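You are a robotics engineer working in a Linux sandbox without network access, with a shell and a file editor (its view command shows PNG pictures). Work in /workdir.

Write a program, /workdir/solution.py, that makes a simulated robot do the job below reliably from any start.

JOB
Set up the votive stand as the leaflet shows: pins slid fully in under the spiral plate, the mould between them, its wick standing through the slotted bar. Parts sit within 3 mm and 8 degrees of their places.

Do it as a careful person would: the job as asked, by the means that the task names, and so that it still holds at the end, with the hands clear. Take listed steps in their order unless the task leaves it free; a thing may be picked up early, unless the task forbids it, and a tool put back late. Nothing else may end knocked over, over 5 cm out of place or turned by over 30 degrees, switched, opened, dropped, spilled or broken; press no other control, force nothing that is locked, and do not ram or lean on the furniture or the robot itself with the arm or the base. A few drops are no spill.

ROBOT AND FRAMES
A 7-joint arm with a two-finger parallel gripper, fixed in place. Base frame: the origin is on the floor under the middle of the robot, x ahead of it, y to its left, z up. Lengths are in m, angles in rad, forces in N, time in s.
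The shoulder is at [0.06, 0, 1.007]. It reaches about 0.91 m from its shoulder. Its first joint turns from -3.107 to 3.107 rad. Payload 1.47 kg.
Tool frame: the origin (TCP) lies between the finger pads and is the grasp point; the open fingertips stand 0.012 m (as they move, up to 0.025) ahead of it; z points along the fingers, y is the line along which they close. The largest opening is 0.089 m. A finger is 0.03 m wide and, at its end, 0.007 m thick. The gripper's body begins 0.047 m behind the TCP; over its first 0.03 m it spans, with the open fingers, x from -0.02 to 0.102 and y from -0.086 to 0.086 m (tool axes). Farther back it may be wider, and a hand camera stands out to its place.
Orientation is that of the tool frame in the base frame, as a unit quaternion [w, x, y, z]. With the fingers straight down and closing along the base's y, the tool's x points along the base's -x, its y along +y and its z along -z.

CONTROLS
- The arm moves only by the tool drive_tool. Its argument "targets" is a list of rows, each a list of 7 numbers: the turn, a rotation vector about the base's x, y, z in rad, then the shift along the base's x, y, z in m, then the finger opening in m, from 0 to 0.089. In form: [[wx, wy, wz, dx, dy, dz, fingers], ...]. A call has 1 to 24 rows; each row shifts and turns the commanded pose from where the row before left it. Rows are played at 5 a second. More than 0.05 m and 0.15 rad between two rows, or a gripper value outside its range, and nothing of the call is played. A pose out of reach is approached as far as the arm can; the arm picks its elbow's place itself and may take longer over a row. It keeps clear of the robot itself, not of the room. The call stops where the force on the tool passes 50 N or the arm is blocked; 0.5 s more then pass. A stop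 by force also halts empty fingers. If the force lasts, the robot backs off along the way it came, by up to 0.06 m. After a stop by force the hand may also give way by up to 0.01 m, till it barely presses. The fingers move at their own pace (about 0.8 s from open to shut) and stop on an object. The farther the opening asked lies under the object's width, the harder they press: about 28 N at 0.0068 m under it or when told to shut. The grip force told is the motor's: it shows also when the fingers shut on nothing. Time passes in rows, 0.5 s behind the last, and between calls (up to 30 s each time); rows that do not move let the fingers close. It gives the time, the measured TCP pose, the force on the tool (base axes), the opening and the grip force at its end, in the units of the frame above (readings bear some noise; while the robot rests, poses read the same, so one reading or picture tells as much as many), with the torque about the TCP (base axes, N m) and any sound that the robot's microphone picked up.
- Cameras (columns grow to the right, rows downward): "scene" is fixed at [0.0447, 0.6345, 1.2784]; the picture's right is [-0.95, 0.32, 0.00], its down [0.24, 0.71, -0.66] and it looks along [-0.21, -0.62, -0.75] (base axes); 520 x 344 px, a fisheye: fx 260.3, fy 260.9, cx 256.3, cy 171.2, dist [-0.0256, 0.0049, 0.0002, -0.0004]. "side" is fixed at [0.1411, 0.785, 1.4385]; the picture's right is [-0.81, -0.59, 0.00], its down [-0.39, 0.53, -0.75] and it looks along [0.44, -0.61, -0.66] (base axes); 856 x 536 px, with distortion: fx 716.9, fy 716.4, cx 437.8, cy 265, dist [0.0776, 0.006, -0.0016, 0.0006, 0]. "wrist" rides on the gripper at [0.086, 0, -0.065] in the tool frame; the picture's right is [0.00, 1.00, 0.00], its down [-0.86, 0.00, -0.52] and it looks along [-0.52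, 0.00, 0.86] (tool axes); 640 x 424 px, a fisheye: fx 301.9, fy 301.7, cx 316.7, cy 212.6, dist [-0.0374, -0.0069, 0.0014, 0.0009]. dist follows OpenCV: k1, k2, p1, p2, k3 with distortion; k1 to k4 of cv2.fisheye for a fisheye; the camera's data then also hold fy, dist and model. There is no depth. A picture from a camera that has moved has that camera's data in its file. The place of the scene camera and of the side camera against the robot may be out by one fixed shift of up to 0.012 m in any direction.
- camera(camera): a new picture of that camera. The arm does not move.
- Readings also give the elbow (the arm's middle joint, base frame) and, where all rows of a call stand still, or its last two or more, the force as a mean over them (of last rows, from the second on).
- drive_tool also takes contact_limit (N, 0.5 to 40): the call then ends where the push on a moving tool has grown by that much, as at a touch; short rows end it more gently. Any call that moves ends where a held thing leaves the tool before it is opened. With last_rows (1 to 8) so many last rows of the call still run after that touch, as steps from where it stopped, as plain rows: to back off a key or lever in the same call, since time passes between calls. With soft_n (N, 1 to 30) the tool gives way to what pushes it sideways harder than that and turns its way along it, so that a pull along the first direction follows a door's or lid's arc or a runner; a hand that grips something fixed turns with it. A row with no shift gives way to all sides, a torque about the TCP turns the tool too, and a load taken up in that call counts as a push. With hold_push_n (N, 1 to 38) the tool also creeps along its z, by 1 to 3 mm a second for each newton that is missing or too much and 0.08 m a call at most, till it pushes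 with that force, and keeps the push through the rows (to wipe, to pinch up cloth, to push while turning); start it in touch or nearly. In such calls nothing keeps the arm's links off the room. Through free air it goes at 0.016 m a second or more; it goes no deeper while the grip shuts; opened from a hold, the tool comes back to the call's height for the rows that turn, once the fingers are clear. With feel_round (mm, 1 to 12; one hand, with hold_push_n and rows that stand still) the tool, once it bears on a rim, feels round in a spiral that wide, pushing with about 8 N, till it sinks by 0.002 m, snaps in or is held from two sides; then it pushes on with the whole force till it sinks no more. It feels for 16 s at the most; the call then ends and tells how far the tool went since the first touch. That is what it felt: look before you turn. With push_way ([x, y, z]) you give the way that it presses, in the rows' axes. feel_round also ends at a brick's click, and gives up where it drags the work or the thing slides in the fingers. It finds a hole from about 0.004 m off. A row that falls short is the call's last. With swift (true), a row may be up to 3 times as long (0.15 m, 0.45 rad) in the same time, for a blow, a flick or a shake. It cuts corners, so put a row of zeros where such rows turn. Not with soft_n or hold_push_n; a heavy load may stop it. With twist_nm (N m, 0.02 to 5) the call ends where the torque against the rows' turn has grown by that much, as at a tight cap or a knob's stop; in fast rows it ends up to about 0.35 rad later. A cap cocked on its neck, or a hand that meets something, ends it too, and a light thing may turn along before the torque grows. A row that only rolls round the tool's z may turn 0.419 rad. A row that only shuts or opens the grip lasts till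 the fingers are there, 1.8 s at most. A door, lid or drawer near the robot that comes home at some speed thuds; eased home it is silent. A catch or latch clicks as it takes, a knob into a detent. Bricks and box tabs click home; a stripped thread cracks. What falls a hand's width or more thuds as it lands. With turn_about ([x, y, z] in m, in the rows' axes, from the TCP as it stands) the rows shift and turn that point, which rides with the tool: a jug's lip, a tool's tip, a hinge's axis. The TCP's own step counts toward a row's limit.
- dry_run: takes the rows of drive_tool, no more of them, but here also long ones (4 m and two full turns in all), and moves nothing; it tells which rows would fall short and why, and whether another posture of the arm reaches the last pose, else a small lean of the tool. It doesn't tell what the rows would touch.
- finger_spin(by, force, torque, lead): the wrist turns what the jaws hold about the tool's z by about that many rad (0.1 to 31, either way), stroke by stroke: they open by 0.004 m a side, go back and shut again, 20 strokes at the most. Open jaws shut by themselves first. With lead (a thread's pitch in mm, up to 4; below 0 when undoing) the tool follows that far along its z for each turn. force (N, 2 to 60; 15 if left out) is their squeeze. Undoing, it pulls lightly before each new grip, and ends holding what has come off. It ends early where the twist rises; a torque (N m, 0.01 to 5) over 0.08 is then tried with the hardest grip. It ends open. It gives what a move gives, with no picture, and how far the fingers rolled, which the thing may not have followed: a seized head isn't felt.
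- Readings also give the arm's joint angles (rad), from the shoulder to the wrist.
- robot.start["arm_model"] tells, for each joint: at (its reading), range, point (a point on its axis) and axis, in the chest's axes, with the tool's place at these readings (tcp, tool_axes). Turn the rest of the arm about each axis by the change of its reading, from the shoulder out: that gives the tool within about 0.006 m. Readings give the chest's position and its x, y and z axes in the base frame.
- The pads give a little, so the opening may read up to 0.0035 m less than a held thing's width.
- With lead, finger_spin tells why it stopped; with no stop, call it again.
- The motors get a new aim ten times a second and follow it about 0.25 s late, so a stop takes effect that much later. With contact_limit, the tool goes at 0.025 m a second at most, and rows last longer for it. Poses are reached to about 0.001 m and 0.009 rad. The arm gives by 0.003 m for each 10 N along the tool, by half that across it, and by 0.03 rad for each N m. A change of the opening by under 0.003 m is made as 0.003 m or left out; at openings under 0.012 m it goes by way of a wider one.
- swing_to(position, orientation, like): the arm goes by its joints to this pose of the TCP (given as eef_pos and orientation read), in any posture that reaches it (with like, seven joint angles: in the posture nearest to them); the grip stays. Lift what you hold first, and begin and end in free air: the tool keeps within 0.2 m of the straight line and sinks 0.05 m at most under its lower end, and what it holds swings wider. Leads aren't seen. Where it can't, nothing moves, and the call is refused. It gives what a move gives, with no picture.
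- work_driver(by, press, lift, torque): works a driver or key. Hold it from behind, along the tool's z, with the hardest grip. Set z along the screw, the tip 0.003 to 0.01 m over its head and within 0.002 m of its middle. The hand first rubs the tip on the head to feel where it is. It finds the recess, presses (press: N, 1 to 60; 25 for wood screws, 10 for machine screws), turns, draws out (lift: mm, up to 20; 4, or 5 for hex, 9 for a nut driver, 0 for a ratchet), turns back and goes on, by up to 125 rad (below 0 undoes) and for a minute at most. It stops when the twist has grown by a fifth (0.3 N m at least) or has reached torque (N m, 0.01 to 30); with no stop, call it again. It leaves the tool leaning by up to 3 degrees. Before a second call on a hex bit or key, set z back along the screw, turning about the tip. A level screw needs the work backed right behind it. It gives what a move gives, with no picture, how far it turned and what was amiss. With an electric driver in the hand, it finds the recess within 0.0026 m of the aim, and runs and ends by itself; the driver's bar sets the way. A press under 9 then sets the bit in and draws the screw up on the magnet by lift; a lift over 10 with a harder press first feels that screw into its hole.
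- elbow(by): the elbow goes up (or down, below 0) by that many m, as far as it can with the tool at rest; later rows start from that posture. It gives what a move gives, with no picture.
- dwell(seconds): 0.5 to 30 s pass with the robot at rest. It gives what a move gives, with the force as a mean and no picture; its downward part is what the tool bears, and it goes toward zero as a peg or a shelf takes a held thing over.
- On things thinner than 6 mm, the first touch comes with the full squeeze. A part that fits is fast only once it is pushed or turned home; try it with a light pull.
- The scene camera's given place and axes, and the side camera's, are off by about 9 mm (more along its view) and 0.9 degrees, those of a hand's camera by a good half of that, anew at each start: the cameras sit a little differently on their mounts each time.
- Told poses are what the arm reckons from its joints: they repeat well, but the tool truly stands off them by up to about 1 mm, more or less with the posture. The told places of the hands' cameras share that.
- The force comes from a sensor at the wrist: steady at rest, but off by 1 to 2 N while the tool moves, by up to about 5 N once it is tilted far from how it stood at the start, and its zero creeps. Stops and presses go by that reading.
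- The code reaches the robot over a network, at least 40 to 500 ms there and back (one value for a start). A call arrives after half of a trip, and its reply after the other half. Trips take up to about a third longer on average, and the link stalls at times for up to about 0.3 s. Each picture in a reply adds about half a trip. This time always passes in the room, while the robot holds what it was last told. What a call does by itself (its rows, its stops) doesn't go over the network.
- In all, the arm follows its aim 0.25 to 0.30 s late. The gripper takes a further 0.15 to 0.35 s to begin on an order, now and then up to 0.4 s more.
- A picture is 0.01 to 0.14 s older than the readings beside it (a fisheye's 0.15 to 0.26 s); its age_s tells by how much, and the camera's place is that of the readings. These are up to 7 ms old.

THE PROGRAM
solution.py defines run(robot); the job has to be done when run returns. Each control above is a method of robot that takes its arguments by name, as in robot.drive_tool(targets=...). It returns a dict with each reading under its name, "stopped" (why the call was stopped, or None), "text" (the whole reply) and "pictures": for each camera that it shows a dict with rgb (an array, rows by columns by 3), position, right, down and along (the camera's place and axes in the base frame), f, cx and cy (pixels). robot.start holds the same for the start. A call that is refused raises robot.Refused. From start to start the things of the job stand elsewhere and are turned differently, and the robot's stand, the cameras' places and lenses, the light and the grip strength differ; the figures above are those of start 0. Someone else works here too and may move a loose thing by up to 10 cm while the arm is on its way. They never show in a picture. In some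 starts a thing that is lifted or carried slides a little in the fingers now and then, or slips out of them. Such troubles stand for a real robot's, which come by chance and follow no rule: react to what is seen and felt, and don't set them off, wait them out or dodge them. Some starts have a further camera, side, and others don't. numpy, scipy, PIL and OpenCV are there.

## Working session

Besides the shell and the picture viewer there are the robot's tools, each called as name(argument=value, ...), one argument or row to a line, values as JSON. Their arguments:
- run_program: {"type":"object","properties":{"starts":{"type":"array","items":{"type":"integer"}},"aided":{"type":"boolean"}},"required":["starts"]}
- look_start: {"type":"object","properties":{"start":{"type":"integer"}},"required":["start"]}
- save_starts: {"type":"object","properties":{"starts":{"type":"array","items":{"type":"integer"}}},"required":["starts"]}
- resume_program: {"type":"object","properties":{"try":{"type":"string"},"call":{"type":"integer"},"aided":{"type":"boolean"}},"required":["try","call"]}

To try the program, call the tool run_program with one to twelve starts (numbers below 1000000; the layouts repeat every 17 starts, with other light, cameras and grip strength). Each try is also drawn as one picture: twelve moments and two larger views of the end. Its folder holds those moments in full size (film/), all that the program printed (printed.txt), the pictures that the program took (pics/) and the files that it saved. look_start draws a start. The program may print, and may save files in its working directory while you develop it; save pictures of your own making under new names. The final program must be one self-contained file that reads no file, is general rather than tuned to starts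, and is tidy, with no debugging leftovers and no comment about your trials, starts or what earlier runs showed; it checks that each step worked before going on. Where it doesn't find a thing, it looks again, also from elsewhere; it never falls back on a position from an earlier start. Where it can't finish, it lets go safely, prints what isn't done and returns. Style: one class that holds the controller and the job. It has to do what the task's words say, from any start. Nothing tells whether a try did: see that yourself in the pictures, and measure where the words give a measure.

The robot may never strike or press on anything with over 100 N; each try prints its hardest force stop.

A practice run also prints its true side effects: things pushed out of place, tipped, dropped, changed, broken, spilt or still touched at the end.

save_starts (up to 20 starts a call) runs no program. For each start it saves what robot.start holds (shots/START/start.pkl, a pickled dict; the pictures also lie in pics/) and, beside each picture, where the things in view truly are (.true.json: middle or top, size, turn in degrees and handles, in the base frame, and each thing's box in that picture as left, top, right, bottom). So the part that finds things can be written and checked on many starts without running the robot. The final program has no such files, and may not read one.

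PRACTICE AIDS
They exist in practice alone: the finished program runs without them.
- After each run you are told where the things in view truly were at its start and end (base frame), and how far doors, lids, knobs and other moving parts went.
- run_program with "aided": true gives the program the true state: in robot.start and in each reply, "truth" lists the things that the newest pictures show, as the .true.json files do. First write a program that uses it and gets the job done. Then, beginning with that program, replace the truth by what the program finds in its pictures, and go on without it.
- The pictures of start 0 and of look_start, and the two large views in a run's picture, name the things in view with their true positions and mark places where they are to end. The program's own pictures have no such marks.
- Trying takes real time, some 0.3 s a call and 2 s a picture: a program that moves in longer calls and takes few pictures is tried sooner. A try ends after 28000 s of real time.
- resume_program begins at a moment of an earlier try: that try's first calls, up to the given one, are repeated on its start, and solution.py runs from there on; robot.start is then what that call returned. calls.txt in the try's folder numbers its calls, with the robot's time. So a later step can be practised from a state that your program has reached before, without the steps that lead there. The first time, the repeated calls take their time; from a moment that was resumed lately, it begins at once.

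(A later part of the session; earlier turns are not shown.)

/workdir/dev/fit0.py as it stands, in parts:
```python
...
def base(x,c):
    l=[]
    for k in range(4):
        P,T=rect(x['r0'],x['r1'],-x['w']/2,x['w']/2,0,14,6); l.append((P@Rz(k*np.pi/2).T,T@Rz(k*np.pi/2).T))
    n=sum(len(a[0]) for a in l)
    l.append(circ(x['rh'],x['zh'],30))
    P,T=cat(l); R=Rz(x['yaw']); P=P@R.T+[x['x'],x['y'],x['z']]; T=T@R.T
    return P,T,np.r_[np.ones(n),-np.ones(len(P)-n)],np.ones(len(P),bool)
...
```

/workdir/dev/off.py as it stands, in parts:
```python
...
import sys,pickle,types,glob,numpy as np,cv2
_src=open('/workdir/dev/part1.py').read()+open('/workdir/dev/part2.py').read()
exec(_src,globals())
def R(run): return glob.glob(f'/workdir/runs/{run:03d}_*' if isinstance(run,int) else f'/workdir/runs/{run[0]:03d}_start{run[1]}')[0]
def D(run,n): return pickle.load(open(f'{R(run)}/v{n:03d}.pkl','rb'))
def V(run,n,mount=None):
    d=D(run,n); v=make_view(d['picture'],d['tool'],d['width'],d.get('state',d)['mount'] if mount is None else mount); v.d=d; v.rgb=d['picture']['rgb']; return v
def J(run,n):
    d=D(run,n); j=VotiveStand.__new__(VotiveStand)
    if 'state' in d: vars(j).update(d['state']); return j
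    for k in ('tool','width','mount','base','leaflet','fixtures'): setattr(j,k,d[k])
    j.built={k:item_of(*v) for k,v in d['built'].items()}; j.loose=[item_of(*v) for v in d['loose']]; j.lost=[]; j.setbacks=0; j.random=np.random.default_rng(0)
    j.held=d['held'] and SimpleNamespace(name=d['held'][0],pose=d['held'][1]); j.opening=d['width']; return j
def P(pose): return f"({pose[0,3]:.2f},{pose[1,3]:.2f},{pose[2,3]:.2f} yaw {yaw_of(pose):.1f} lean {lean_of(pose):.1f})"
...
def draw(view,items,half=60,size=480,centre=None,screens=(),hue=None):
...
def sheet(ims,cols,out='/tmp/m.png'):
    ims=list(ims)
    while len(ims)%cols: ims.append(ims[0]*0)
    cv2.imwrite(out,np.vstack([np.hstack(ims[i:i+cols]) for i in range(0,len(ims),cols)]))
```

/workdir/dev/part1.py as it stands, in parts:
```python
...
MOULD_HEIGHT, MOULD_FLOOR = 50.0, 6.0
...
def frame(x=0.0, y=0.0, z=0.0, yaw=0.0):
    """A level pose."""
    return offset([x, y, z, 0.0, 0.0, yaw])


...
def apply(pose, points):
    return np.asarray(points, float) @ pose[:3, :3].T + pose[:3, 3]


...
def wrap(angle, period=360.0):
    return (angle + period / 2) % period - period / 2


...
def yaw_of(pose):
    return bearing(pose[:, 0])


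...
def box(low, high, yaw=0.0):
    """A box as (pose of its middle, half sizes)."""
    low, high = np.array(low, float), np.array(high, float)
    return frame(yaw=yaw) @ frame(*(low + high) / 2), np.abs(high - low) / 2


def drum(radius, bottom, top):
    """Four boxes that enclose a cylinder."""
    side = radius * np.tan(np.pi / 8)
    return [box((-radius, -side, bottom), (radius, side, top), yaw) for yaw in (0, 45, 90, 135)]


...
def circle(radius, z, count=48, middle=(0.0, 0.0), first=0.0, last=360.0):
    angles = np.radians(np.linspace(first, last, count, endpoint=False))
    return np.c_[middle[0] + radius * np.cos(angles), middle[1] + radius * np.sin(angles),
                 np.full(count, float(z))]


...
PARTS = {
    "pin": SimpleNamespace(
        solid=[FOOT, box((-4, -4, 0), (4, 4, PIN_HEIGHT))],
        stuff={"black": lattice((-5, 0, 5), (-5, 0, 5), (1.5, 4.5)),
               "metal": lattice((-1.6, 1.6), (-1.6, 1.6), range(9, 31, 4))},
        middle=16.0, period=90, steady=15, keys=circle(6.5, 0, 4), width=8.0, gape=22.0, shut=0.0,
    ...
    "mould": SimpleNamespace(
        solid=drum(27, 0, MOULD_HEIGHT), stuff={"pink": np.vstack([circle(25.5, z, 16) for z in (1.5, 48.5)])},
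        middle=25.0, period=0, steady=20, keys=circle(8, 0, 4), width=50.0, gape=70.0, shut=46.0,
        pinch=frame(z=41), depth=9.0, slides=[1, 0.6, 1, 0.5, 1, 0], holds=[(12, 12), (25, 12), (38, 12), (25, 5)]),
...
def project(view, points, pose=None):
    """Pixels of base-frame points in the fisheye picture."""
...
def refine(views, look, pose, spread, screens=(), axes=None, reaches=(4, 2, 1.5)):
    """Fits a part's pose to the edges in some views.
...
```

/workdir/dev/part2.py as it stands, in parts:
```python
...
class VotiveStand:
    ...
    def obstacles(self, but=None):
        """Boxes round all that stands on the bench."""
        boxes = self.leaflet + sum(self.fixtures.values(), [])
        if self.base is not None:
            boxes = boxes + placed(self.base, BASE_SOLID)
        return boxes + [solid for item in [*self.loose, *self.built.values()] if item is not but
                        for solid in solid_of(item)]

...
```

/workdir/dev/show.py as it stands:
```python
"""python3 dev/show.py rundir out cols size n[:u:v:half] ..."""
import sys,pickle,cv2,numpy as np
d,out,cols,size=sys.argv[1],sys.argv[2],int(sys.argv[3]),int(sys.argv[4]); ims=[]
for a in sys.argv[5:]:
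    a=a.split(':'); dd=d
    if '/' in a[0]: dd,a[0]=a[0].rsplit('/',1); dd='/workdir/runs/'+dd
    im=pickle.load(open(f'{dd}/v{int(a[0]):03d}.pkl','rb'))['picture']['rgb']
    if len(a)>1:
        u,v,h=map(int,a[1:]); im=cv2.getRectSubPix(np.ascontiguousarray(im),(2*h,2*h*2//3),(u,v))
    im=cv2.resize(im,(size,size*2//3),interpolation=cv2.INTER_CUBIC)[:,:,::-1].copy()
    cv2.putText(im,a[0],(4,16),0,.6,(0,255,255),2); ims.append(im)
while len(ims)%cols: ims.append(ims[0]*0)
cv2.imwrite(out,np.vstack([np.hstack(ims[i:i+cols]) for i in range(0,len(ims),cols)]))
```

```bash
cd /workdir; sed -n 163,316p runs/013_start0/printed.txt | awk '/refine pin/{c++; if(c>1) next} !/refine pin/{c=0} {print}' | cut -c1-210; head -c 1500 runs/013_start0/calls.txt; python3 dev/show.py runs/013_start0 /tmp/m.png 4 400 41 42 43 44 45 46 47 48 2>&1 | tail -1
```

```text
[ 278.3|156] look 39 (464.3,229.4,965.8 h0.0 p36.0 r-0.2) w 21.8 F [0.1, 0.4, -0.6]
[ 282.6|159] look 40 (464.7,450.5,964.5 h0.0 p35.9 r0.0) w 21.8 F [0.1, 0.4, -0.2]
[ 282.6|159] survey bar(672.2,64.0,730.7 y90.2 l0.0) wick(671.3,175.3,722.7 y-85.1 l0.0) mould(666.1,411.0,718.7 y45.0 l0.0) plate(457.4,158.3,718.7 y-119.4 l0.0) pin(653.7,503.9,718.7 y99.5 l0.0) (cpu 2.2)
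[ 282.6|159] plan_fitting fourth pin place (585.6,325.2,762.5 h90.0 p40.0 r0.0) 
[ 282.6|159] TAKE pin (653.7,503.9,718.7 y99.5 l0.0)  tool (654.8,497.4,759.5 h99.5 p40.0 r0.0)
[ 286.4|160] set_fingers 22.0 -> 21.8 force 0.0 F [0.0, 0.5, -0.2] 
[ 292.6|163] look 41 (653.9,497.9,811.1 h99.4 p40.3 r0.3) w 21.8 F [-0.1, 0.2, 0.1]
[ 292.6|163]    refine pin [41] (652.7,502.9,718.7 y99.5 l0.0) -> (652.9,503.1,718.7 y98.8 l0.0) support 1.00
[ 295.6|166] look 42 (654.6,496.8,787.7 h99.2 p39.8 r0.0) w 21.8 F [0.0, 0.1, 0.1]
[ 295.6|166]    refine pin [42] (652.9,503.1,718.7 y98.8 l0.0) -> (653.0,503.0,718.7 y99.1 l0.0) support 0.99
[ 297.2|167] settle miss [-0.37  0.02 -0.19] turn [-0.76 -0.38 -0.37] 
[ 299.6|168] drive {'contact_limit': 4} -> (653.5,496.4,759.1 h98.8 p39.1 r0.1) miss [ 0.  -0.3 -0.4]  F [-0.2, 0.3, 0.0] w 21.8  
[ 301.4|169] set_fingers 0.0 -> 8.2 force 28.2 F [-0.1, 0.3, 0.0] 
[ 304.0|172] look 43 (653.9,497.0,768.0 h98.9 p39.1 r0.2) w 8.2 F [0.0, 0.8, 0.3]
[ 304.0|172]    refine pin [43] (653.5,503.4,727.2 y99.1 l0.1) -> (654.9,503.3,727.2 y98.9 l0.1) support 0.60
[ 310.9|175] look 44 (583.2,332.6,776.6 h89.2 p35.1 r0.2) w 8.2 F [-0.4, 0.6, -0.1]
[ 310.9|175]    refine pin [44] (585.2,335.9,735.4 y89.9 l0.0) -> (585.2,335.3,735.4 y89.8 l0.4) support 0.57
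[ 310.9|175]    refine base [44] (585.7,300.3,718.7 y-90.0 l0.0) -> (586.9,299.9,718.7 y-89.9 l0.0) support 0.94
[ 314.7|178] settle miss [-0.03 -0.61 -0.89] turn [0.4  0.18 0.14] 
[ 316.9|179] drive {'contact_limit': 2.5} -> (586.3,331.1,768.6 h89.5 p35.7 r-0.1) miss [ 1.2 -0.4  9.7] stopped in row 7: F [1.0, -0.3, -0.3] w 8.2  
[ 319.2|182] look 45 (585.8,331.8,773.0 h89.5 p35.8 r-0.1) w 8.2 F [-0.3, 0.4, -0.1]
[ 319.2|182]    refine pin [45] (587.6,335.1,731.8 y90.2 l0.4) -> (588.0,335.2,731.8 y90.7 l0.2) support 0.75
[ 322.9|185] settle miss [-0.16  0.11 -0.11] turn [-0.29 -0.42 -0.42] 
[ 324.8|186] drive {'contact_limit': 2.5} -> (583.5,333.2,770.0 h88.8 p35.3 r0.5) miss [ 0.   0.7 11.1] stopped in row 5: F [0.0, 0.4, 0.6] w 8.2  
[ 327.1|189] look 46 (583.3,333.1,773.0 h88.8 p35.3 r0.5) w 8.2 F [-0.3, 0.3, 0.1]
[ 327.1|189]    refine pin [46] (585.9,336.1,731.8 y89.7 l0.5) -> (585.7,336.1,731.8 y90.3 l0.6) support 0.59
[ 329.0|190] settle miss [ 0.12 -0.24  0.55] turn [0.1  0.58 0.06] 
[ 331.3|191] drive {'contact_limit': 2.5} -> (585.8,328.9,769.0 h91.0 p40.1 r-0.7) miss [ 0.2  0.  10.3] stopped in row 7: F [-0.1, 0.5, 0.1] w 8.2  
[ 333.6|194] look 47 (585.6,328.8,773.3 h91.0 p40.1 r-0.7) w 8.2 F [0.0, 0.3, -0.1]
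[ 333.6|194]    refine pin [47] (587.6,335.0,732.4 y90.1 l0.6) -> (587.4,335.3,732.3 y88.0 l0.5) support 0.65
[ 343.6|203] settle miss [-0.07 -0.78  0.21] turn [-0.44 -0.45 -0.35] 
[ 345.6|204] drive {'contact_limit': 2.5} -> (583.6,328.9,769.4 h93.6 p39.4 r0.1) miss [ 0.2  0.4 10.7] stopped in row 6: F [0.0, 0.5, 0.3] w 8.2  
[ 347.9|207] look 48 (583.5,328.8,772.4 h93.5 p39.5 r0.2) w 8.2 F [0.1, 0.2, -0.3]
[ 347.9|207]    refine pin [48] (585.7,334.9,731.4 y89.7 l0.6) -> (585.8,335.1,731.4 y88.8 l0.7) support 0.65
[ 350.6|209] settle miss [ 0.11 -0.26 -0.69] turn [-0.13  0.5  -0.3 ] 
[ 352.8|210] drive {'contact_limit': 2.5} -> (587.8,328.6,767.9 h93.8 p40.0 r-0.7) miss [1.  0.  9.2] stopped in row 7: F [0.5, 0.5, 1.0] w 8.2  
[ 355.2|213] look 49 (586.4,328.8,772.9 h93.8 p39.9 r-0.8) w 8.2 F [0.0, 0.6, 0.3]
[ 355.2|213]    refine pin [49] (587.8,335.4,731.9 y89.9 l0.5) -> (588.0,335.5,731.9 y89.4 l0.4) support 0.70
[ 355.2|213] feel_in False over 10.21 
[ 355.2|213] !! the pin does not go into its place
Setback: the pin does not go into its place.
[ 361.1|215] drive {'contact_limit': 3} -> (552.9,413.7,759.4 h85.3 p39.7 r0.0) miss [1.  0.1 9.6] stopped in row 8: F [-0.3, 0.1, 0.3] w 8.2  
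[ 362.7|216] set_fingers 22.0 -> 21.8 force 0.1 F [-0.4, 0.1, 0.0] 
[ 364.6|217] set_down (556.1,419.9,718.4 y80.3 l0.5) joints [-2.037, -0.749, 2.508, 1.784, 1.538, 0.862, -1.972] 
[ 365.8|218] set_fingers 22.0 -> 21.8 force 0.1 F [-0.3, 0.0, -0.2] 
[ 371.8|221] look 50 (538.3,419.9,841.2 h-179.9 p0.1 r-0.1) w 21.8 F [0.2, 0.6, 0.1]
[ 377.2|224] look 51 (550.2,435.7,841.4 h110.4 p0.0 r-0.2) w 21.8 F [0.3, 0.5, -0.1]
[ 382.6|227] look 52 (569.2,430.6,841.1 h40.5 p-0.1 r0.1) w 21.8 F [0.1, 0.3, 0.1]
[ 388.0|230] look 53 (570.9,411.3,841.3 h-29.8 p-0.1 r0.1) w 21.8 F [-0.5, 0.2, -0.2]
[ 393.4|233] look 54 (553.4,402.9,841.0 h-99.8 p0.2 r-0.0) w 21.8 F [0.0, 0.4, 0.1]
[ 393.4|233] HUNT pin [50, 51, 52, 53, 54] [486.0, 350.0, 719.0] [626.0, 490.0, 779.0] -> (553.1,421.4,721.7 y84.8 l0.8) trust 0.98 err [-1.1  0.4  1.7] tilt 0 cpu 3
[ 400.6|236] look 55 (587.3,282.2,851.5 h-85.2 p0.1 r0.1) w 21.8 F [-0.1, 0.2, 0.1]
[ 407.3|239] look 56 (600.4,309.7,850.1 h29.5 p-0.1 r-0.1) w 21.8 F [-0.2, 0.4, -0.2]
[ 414.1|242] look 57 (571.4,310.3,851.5 h144.9 p0.1 r0.2) w 21.8 F [-0.1, 0.4, 0.1]
1 4.1 s swing_to
2 6.2 s drive_tool
3 7.2 s drive_tool
4 8.5 s dwell
5 8.8 s camera
6 10.7 s drive_tool
7 12.0 s dwell
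8 12.3 s camera
9 14.7 s drive_tool
10 16.0 s dwell
11 16.3 s camera
12 19.5 s drive_tool
13 20.8 s dwell
14 21.1 s camera
15 25.7 s drive_tool
16 27.0 s dwell
17 27.4 s camera
18 30.1 s drive_tool
19 31.4 s dwell
20 31.8 s camera
21 36.4 s drive_tool
22 37.6 s dwell
23 38.0 s camera
24 42.6 s drive_tool
25 43.9 s dwell
26 44.2 s camera
27 47.2 s drive_tool
28 48.5 s dwell
29 48.8 s camera
30 53.2 s drive_tool
31 54.5 s dwell
32 54.9 s camera
33 57.5 s drive_tool
34 58.8 s dwell
35 59.1 s camera
36 63.0 s drive_tool
37 67.4 s drive_tool
38 68.7 s dwell
39 69.0 s camera
40 70.4 s drive_tool
41 71.8 s dwell
42 72.1 s camera
43 73.3 s drive_tool
44 75.7 s drive_tool
45 77.5 s drive_tool
46 78.8 s drive_tool
47 80.1 s dwell
48 80.4 s camera
49 85.6 s drive_tool
50 86.9 s dwell
51 87.2 s camera
52 88.8 s drive_tool
53 89.9 s drive_tool
54 91.8 s drive_tool
55 92.8 s drive_tool
56 94.1 s dwell
57 94.4 s camera
58 96.2 s drive_tool
59 97.2 s drive_tool
60 98.3 s drive_tool
61 99.3 s drive_tool
62 101.2 s drive_tool
63 102.2 s drive_tool
64 103.5 s dwell
65 103.8 s camera
66 105.4 s drive_tool
67 106.5 s drive_tool
68 109.5 s drive_tool
69 112.9 s drive_tool
70 114.5 s drive_tool
71 116.3 s drive_tool
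72 119.8 s drive_tool
73 121.1 s dwell
74 121.4 s camera
75 126.4 s drive_tool
76 127.7 s dwell
77 128.1 s camera
78 133.1 s drive_tool
79 134.4 s dwell
80 134.7 s came
```

View /tmp/m.png

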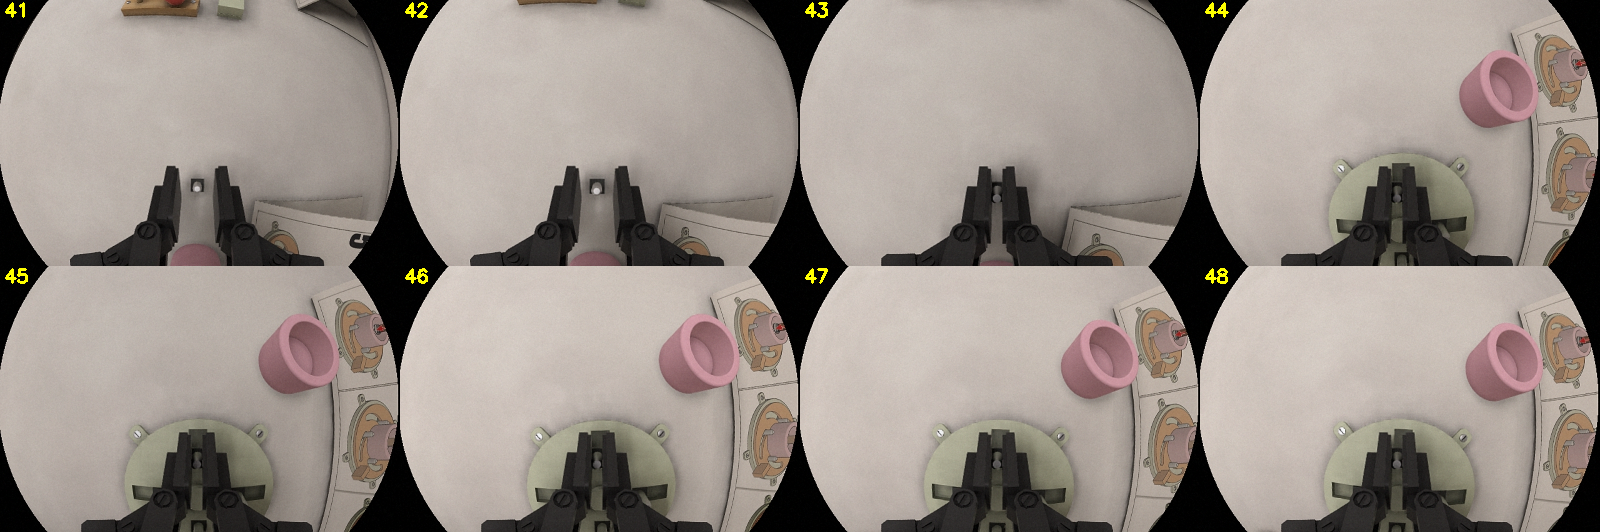

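```bash
cd /workdir; cat > /tmp/a.py <<'E'
import sys,time,os; sys.path.insert(0,'dev')
from off import *
for run in ((13,0),(13,2),(12,0),(12,2)):
    for n in range(1,200):
        if not os.path.exists(f'{R(run)}/v{n:03d}.pkl'): break
        d=D(run,n); h=d['state']['held']
        if h:
            pin=apply(h.pose@PARTS[h.name].pinch,[0,0,0]); t=d['tool']
            rel=inv(frame(yaw=yaw_of(t)))@t@h.pose
            tr=[x for x in d['truth'] if x['name'].split()[-1]==h.name]
            c=apply(t@h.pose,[0,0,PARTS[h.name].middle]); tr=min(tr,key=lambda x:norm(1000*np.array(x['centre'])-c),default=None)
            e=tr and (1000*np.array(tr['centre'])-c)
            print(run,n,h.name,'pinch',np.round(pin,2),'pitch %.0f'%np.degrees(np.arcsin(t[2,0])),'lean',np.round(np.degrees(rel[:2,2]),1),'true-est',tr and np.round(e@frame(yaw=yaw_of(t))[:3,:3],1),tr and tr['tilt'], tr and round(wrap(tr['turn']-yaw_of(t@h.pose),90),1) if tr and 'turn' in tr else tr and list(tr))
E
python3 /tmp/a.py | cut -c1-170 | awk '!/pin / || 1' | head -70
```

```text
(13, 0) 14 pin pinch [ 6.97 -0.28 15.5 ] pitch 1 lean [0. 0.] true-est [ 1.7 -1.5  1.4] 0 ['name', 'centre', 'size', 'yaw', 'tilt', 'foot_top_z']
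(13, 0) 15 pin pinch [ 6.7   0.15 15.44] pitch 1 lean [0.1 0.1] true-est [ 1.  -0.7  0.9] 0 ['name', 'centre', 'size', 'yaw', 'tilt', 'foot_top_z']
(13, 0) 16 pin pinch [ 6.15 -0.09 15.25] pitch 11 lean [-0.2  0.5] true-est [ 3.  -0.8  1.5] 11 ['name', 'centre', 'size', 'yaw', 'tilt', 'foot_top_z']
(13, 0) 17 pin pinch [ 8.76  0.13 15.4 ] pitch -0 lean [ 0.4 -0.5] true-est [-0.7 -1.2  0.8] 1 ['name', 'centre', 'size', 'yaw', 'tilt', 'foot_top_z']
(13, 0) 25 pin pinch [ 7.43  0.27 16.11] pitch -1 lean [0.  0.1] true-est [0.5 0.2 1.6] 0 ['name', 'centre', 'size', 'yaw', 'tilt', 'foot_top_z']
(13, 0) 26 pin pinch [ 7.1   0.2  16.05] pitch -0 lean [0.1 0.1] true-est [0.2 0.7 1.2] 0 ['name', 'centre', 'size', 'yaw', 'tilt', 'foot_top_z']
(13, 0) 34 pin pinch [ 7.31 -0.07 15.64] pitch -0 lean [-0.  0.] true-est [ 2.3 -0.9  1.3] 0 ['name', 'centre', 'size', 'yaw', 'tilt', 'foot_top_z']
(13, 0) 35 pin pinch [ 7.11  0.25 15.6 ] pitch 0 lean [-0.2 -0.1] true-est [ 3.  -0.   1.1] 0 ['name', 'centre', 'size', 'yaw', 'tilt', 'foot_top_z']
(13, 0) 43 pin pinch [-6.23  0.56 17.89] pitch 39 lean [ 0.1 -0.1] true-est [0.6 0.4 0.8] 0 ['name', 'centre', 'size', 'yaw', 'tilt', 'foot_top_z']
(13, 0) 44 pin pinch [-7.75  1.82 16.83] pitch 35 lean [-0.  0.] true-est [2.1 1.2 1.6] 4 ['name', 'centre', 'size', 'yaw', 'tilt', 'foot_top_z']
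(13, 0) 45 pin pinch [-8.11  1.82 16.58] pitch 36 lean [-0.4 -0.2] true-est [2.  1.6 1.2] 3 ['name', 'centre', 'size', 'yaw', 'tilt', 'foot_top_z']
(13, 0) 46 pin pinch [-7.94  2.23 16.71] pitch 35 lean [0.3 0.4] true-est [2.8 1.9 1.2] 4 ['name', 'centre', 'size', 'yaw', 'tilt', 'foot_top_z']
(13, 0) 47 pin pinch [-6.85  2.64 17.66] pitch 40 lean [-0.1 -0.6] true-est [1.  2.8 1.6] 2 ['name', 'centre', 'size', 'yaw', 'tilt', 'foot_top_z']
(13, 0) 48 pin pinch [-6.7   2.35 17.8 ] pitch 40 lean [0.5 0.4] true-est [1.1 2.5 1.6] 1 ['name', 'centre', 'size', 'yaw', 'tilt', 'foot_top_z']
(13, 0) 49 pin pinch [-6.58  2.36 17.9 ] pitch 40 lean [ 0.1 -0.5] true-est [0.7 1.9 2.1] 1 ['name', 'centre', 'size', 'yaw', 'tilt', 'foot_top_z']
(13, 0) 65 pin pinch [ 6.16  0.11 15.97] pitch 0 lean [-0.6 -1.8] true-est [-0.1 -0.2 -1. ] 1 ['name', 'centre', 'size', 'yaw', 'tilt', 'foot_top_z']
(13, 0) 66 pin pinch [ 6.97  0.41 16.1 ] pitch 4 lean [ 0.  -0.3] true-est [ 0.3 -0.1 -1.8] 4 ['name', 'centre', 'size', 'yaw', 'tilt', 'foot_top_z']
(13, 0) 67 pin pinch [ 7.32  0.13 16.15] pitch 5 lean [0.1 0.4] true-est [-0.3 -0.3 -1.8] 4 ['name', 'centre', 'size', 'yaw', 'tilt', 'foot_top_z']
(13, 0) 75 pin pinch [ 6.37 -0.61 15.72] pitch -0 lean [ 0.2 -0.9] true-est [ 1.4  0.6 -2. ] 0 ['name', 'centre', 'size', 'yaw', 'tilt', 'foot_top_z']
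(13, 0) 76 pin pinch [ 6.15  0.15 15.73] pitch 1 lean [-0.1 -0.3] true-est [ 1.2  0.2 -1.5] 1 ['name', 'centre', 'size', 'yaw', 'tilt', 'foot_top_z']
(13, 0) 99 pin pinch [ 6.62 -0.61 16.37] pitch -1 lean [0.9 0.5] true-est [-0.6 -1.  -2.7] 0 ['name', 'centre', 'size', 'yaw', 'tilt', 'foot_top_z']
(13, 0) 100 pin pinch [ 7.16  0.25 16.43] pitch -0 lean [ 0.3 -0.1] true-est [-1.5 -0.3 -2.7] 1 ['name', 'centre', 'size', 'yaw', 'tilt', 'foot_top_z']
(13, 0) 111 pin pinch [ 6.25 -0.29 15.78] pitch -1 lean [ 0.4 -2.3] true-est [-0.3  0.6 -2.5] 3 ['name', 'centre', 'size', 'yaw', 'tilt', 'foot_top_z']
(13, 0) 112 pin pinch [ 8.21  0.09 15.9 ] pitch -1 lean [-0.2  0.4] true-est [-3.2  1.1 -2.3] 0 ['name', 'centre', 'size', 'yaw', 'tilt', 'foot_top_z']
(13, 0) 113 pin pinch [ 6.26 -0.03 15.7 ] pitch 0 lean [-0.6 -1.1] true-est [-1.   0.6 -2.5] 2 ['name', 'centre', 'size', 'yaw', 'tilt', 'foot_top_z']
(13, 0) 121 pin pinch [ 6.69 -0.15 16.  ] pitch -0 lean [ 0.5 -0.2] true-est [ 0.2  0.8 -1.2] 1 ['name', 'centre', 'size', 'yaw', 'tilt', 'foot_top_z']
(13, 0) 122 pin pinch [ 6.38  0.11 16.02] pitch 1 lean [ 0.1 -0. ] true-est [ 1.1  1.  -1.2] 1 ['name', 'centre', 'size', 'yaw', 'tilt', 'foot_top_z']
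(13, 0) 133 pin pinch [ 7.17 -0.   16.  ] pitch 2 lean [-1.7 -1.1] true-est [ 0.2 -0.9 -1.8] 1 ['name', 'centre', 'size', 'yaw', 'tilt', 'foot_top_z']
(13, 0) 134 pin pinch [ 7.88  0.19 16.09] pitch 5 lean [ 0.4 -0.2] true-est [ 0.4 -0.6 -1.3] 3 ['name', 'centre', 'size', 'yaw', 'tilt', 'foot_top_z']
(13, 0) 142 plate pinch [-0.15  0.54 16.49] pitch 1 lean [-0. -0.] true-est [-6.8 -3.2 11.9] 0 ['name', 'centre', 'size', 'yaw', 'tilt', 'foot_top_z', 'handles']
(13, 0) 143 plate pinch [ 0.23  0.82 15.05] pitch 1 lean [-0.1  0.1] true-est [-7.9 -2.5  7. ] 2 ['name', 'centre', 'size', 'yaw', 'tilt', 'foot_top_z', 'handles']
(13, 0) 151 mould pinch [-0.31  0.04 14.88] pitch 10 lean [0.2 0. ] true-est [ 1.5 -0.3  0.9] 0 ['name', 'centre', 'size', 'yaw', 'tilt', 'foot_top_z']
(13, 0) 152 mould pinch [ 0.33  0.27 14.52] pitch 10 lean [-0.1 -0.1] true-est [1.  0.1 0.6] 0 ['name', 'centre', 'size', 'yaw', 'tilt', 'foot_top_z']
(13, 0) 162 wick pinch [-1.03  0.06 16.12] pitch 14 lean [ 0. -0.] true-est [-0.6  0.3  1.5] 0 ['name', 'centre', 'size', 'yaw', 'tilt', 'foot_top_z']
(13, 0) 163 wick pinch [-1.47 -0.22 15.95] pitch 15 lean [-0.1 -0.5] true-est [-0.  -0.6  0.7] 1 ['name', 'centre', 'size', 'yaw', 'tilt', 'foot_top_z']
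(13, 0) 164 wick pinch [-1.46 -0.05 15.94] pitch 15 lean [-0.3 -0.3] true-est [ 0.8 -0.1  1.2] 1 ['name', 'centre', 'size', 'yaw', 'tilt', 'foot_top_z']
(13, 2) 14 pin pinch [ 6.5  -0.48 15.65] pitch -0 lean [ 0. -0.] true-est [ 0.1 -0.6  1.4] 1 ['name', 'centre', 'size', 'yaw', 'tilt', 'foot_top_z']
(13, 2) 15 pin pinch [ 6.53  0.13 15.64] pitch 0 lean [-0.  -0.3] true-est [ 0.3 -0.6  1.3] 0 ['name', 'centre', 'size', 'yaw', 'tilt', 'foot_top_z']
(13, 2) 23 pin pinch [ 7.06 -0.6  15.47] pitch 0 lean [-0. -0.] true-est [ 0.9 -0.2  1.1] 0 ['name', 'centre', 'size', 'yaw', 'tilt', 'foot_top_z']
(13, 2) 24 pin pinch [ 7.4  -0.28 15.47] pitch 0 lean [ 0.  -0.3] true-est [-0.3 -0.5  1.5] 1 ['name', 'centre', 'size', 'yaw', 'tilt', 'foot_top_z']
(13, 2) 32 pin pinch [ 7.31  0.02 15.59] pitch 0 lean [0.1 0. ] true-est [1.8 0.1 1.7] 0 ['name', 'centre', 'size', 'yaw', 'tilt', 'foot_top_z']
(13, 2) 33 pin pinch [ 7.49 -0.08 15.59] pitch 1 lean [-0.2 -0.1] true-est [1.2 0.1 1.6] 0 ['name', 'centre', 'size', 'yaw', 'tilt', 'foot_top_z']
(13, 2) 41 pin pinch [ 3.89 -0.06 16.08] pitch 10 lean [-0.2  0. ] true-est [ 0.5 -0.4  1.2] 0 ['name', 'centre', 'size', 'yaw', 'tilt', 'foot_top_z']
(13, 2) 42 pin pinch [ 3.85 -0.48 16.06] pitch 10 lean [-0.1  0.1] true-est [-0.  -0.9  1.1] 0 ['name', 'centre', 'size', 'yaw', 'tilt', 'foot_top_z']
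(13, 2) 43 pin pinch [ 3.88 -0.06 16.07] pitch 11 lean [-0.4  0. ] true-est [0.7 0.4 1.4] 1 ['name', 'centre', 'size', 'yaw', 'tilt', 'foot_top_z']
(13, 2) 60 plate pinch [ 0.13 -0.03 16.32] pitch 0 lean [0.  0.3] true-est [-8.  -1.9 11.5] 0 ['name', 'centre', 'size', 'yaw', 'tilt', 'foot_top_z', 'handles']
(13, 2) 61 plate pinch [ 0.19  0.46 16.04] pitch 0 lean [ 0.3 -0.1] true-est [-8.  -1.9  1.1] 5 ['name', 'centre', 'size', 'yaw', 'tilt', 'foot_top_z', 'handles']
(13, 2) 69 mould pinch [-0.92 -0.24 14.8 ] pitch 20 lean [-0.1 -0.1] true-est [-0.2  0.1  0.9] 0 ['name', 'centre', 'size', 'yaw', 'tilt', 'foot_top_z']
(13, 2) 70 mould pinch [-1.04 -0.02 15.86] pitch 20 lean [0.  0.1] true-est [-0.1 -0.4  2.1] 0 ['name', 'centre', 'size', 'yaw', 'tilt', 'foot_top_z']
(13, 2) 80 wick pinch [-0.54  0.34 15.78] pitch 15 lean [ 0. -0.] true-est [-0.3 -0.2  1.6] 1 ['name', 'centre', 'size', 'yaw', 'tilt', 'foot_top_z']
(13, 2) 81 wick pinch [-0.64  0.38 15.72] pitch 16 lean [-0.2 -0.1] true-est [-0.3 -0.4  0.9] 1 ['name', 'centre', 'size', 'yaw', 'tilt', 'foot_top_z']
(13, 2) 82 wick pinch [-0.68  0.47 15.71] pitch 16 lean [-0.1 -0.1] true-est [-0.   0.2  1.4] 0 ['name', 'centre', 'size', 'yaw', 'tilt', 'foot_top_z']
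(12, 0) 14 pin pinch [ 6.8   0.5  16.13] pitch -0 lean [-0.  0.] true-est [ 1.2 -0.6  1.8] 1 ['name', 'centre', 'size', 'yaw', 'tilt', 'foot_top_z']
(12, 0) 15 pin pinch [ 6.41  0.77 16.05] pitch -0 lean [ 0.2 -0.2] true-est [ 0.7 -0.3  1.6] 0 ['name', 'centre', 'size', 'yaw', 'tilt', 'foot_top_z']
(12, 0) 16 pin pinch [ 6.68  0.63 16.  ] pitch 0 lean [-0.3  0.6] true-est [ 0.9 -0.7  1.8] 1 ['name', 'centre', 'size', 'yaw', 'tilt', 'foot_top_z']
(12, 0) 17 pin pinch [ 6.79  0.43 15.93] pitch 0 lean [ 0.2 -0.2] true-est [ 1.2 -1.3  1. ] 1 ['name', 'centre', 'size', 'yaw', 'tilt', 'foot_top_z']
(12, 0) 25 pin pinch [ 6.75 -0.09 15.7 ] pitch 0 lean [ 0. -0.] true-est [-0.4  0.2  1. ] 0 ['name', 'centre', 'size', 'yaw', 'tilt', 'foot_top_z']
(12, 0) 26 pin pinch [ 6.44  0.15 15.65] pitch 1 lean [-0.1 -0.2] true-est [0.6 0.4 1.5] 1 ['name', 'centre', 'size', 'yaw', 'tilt', 'foot_top_z']
(12, 0) 34 pin pinch [ 7.87  0.43 15.68] pitch 0 lean [-0. -0.] true-est [1.6 0.3 0.8] 0 ['name', 'centre', 'size', 'yaw', 'tilt', 'foot_top_z']
(12, 0) 35 pin pinch [ 8.03  0.24 15.65] pitch 0 lean [0.2 0.1] true-est [ 2.  -0.5  1.4] 0 ['name', 'centre', 'size', 'yaw', 'tilt', 'foot_top_z']
(12, 2) 14 pin pinch [ 6.91  0.05 16.02] pitch 1 lean [ 0. -0.] true-est [ 0.5 -0.1  1.4] 0 ['name', 'centre', 'size', 'yaw', 'tilt', 'foot_top_z']
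(12, 2) 15 pin pinch [ 6.27  0.03 15.94] pitch 1 lean [ 0.3 -0. ] true-est [0.3 0.1 1.3] 0 ['name', 'centre', 'size', 'yaw', 'tilt', 'foot_top_z']
(12, 2) 23 pin pinch [ 7.02 -0.26 15.96] pitch -1 lean [-0.  0.] true-est [ 0.8 -1.   1.6] 0 ['name', 'centre', 'size', 'yaw', 'tilt', 'foot_top_z']
(12, 2) 24 pin pinch [ 7.21  0.12 15.96] pitch -0 lean [-0.   0.2] true-est [0.2 0.  1.1] 1 ['name', 'centre', 'size', 'yaw', 'tilt', 'foot_top_z']
```

```bash
cd /workdir; python3 - <<'E'
p=open('dev/part1.py').read()
def rep(a,b):
    global p
    assert p.count(a)==1,(p.count(a),a)
    p=p.replace(a,b)
rep('''        solid=drum(27, 0, MOULD_HEIGHT), stuff={"pink": np.vstack([circle(25.5, z, 16) for z in (1.5, 48.5)])},
''','''        solid=drum(27, 0, MOULD_FLOOR) + [box((21, -11.2, 0), (27, 11.2, MOULD_HEIGHT), yaw) for yaw in range(0, 360, 45)],
        stuff={"pink": np.vstack([circle(25.5, z, 16) for z in (1.5, 48.5)])},
''')
open('dev/part1.py','w').write(p)
E
grep -n "seated wick" runs/013_start0/printed.txt
cat > /tmp/a.py <<'E'
import sys,time; sys.path.insert(0,'dev')
from off import *
ims=[]
for run,ns in (((13,2),(83,84,85)),((13,0),(165,166,167))):
    j=J(run,ns[0]); views=[V(run,n) for n in ns]; it=j.built['wick']; S=j.obstacles(but=it)
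    for look in ('seated wick','wick'):
        p,s=refine(views,look,it.pose,[2,2,.7,2,2,3],S,reaches=(5,3,1.5)); print(look,P(p),s)
    for v in views:
        c=project(v,j.base[:3,3][None]+[0,0,55])[0]
        ims.append(draw(v,[('seated wick',it.pose)],half=100,size=520,centre=c,screens=S))
sheet(ims,3)
E
python3 /tmp/a.py
```

```text
692:[1231.0|712]    refine seated wick [165, 166, 167] (585.7,300.3,740.7 y-90.0 l0.0) -> (586.1,301.2,742.0 y-89.4 l0.0) support 0.42
seated wick (586.89,251.39,740.29 yaw -90.1 lean 1.1) 0.2589928057553957
wick (586.78,250.01,740.17 yaw -90.1 lean 0.2) 0.9935897435897436
seated wick (586.12,302.29,742.00 yaw -89.2 lean 0.8) 0.29285714285714287
wick (585.92,301.72,741.97 yaw -89.7 lean 0.4) 0.9871794871794872
```

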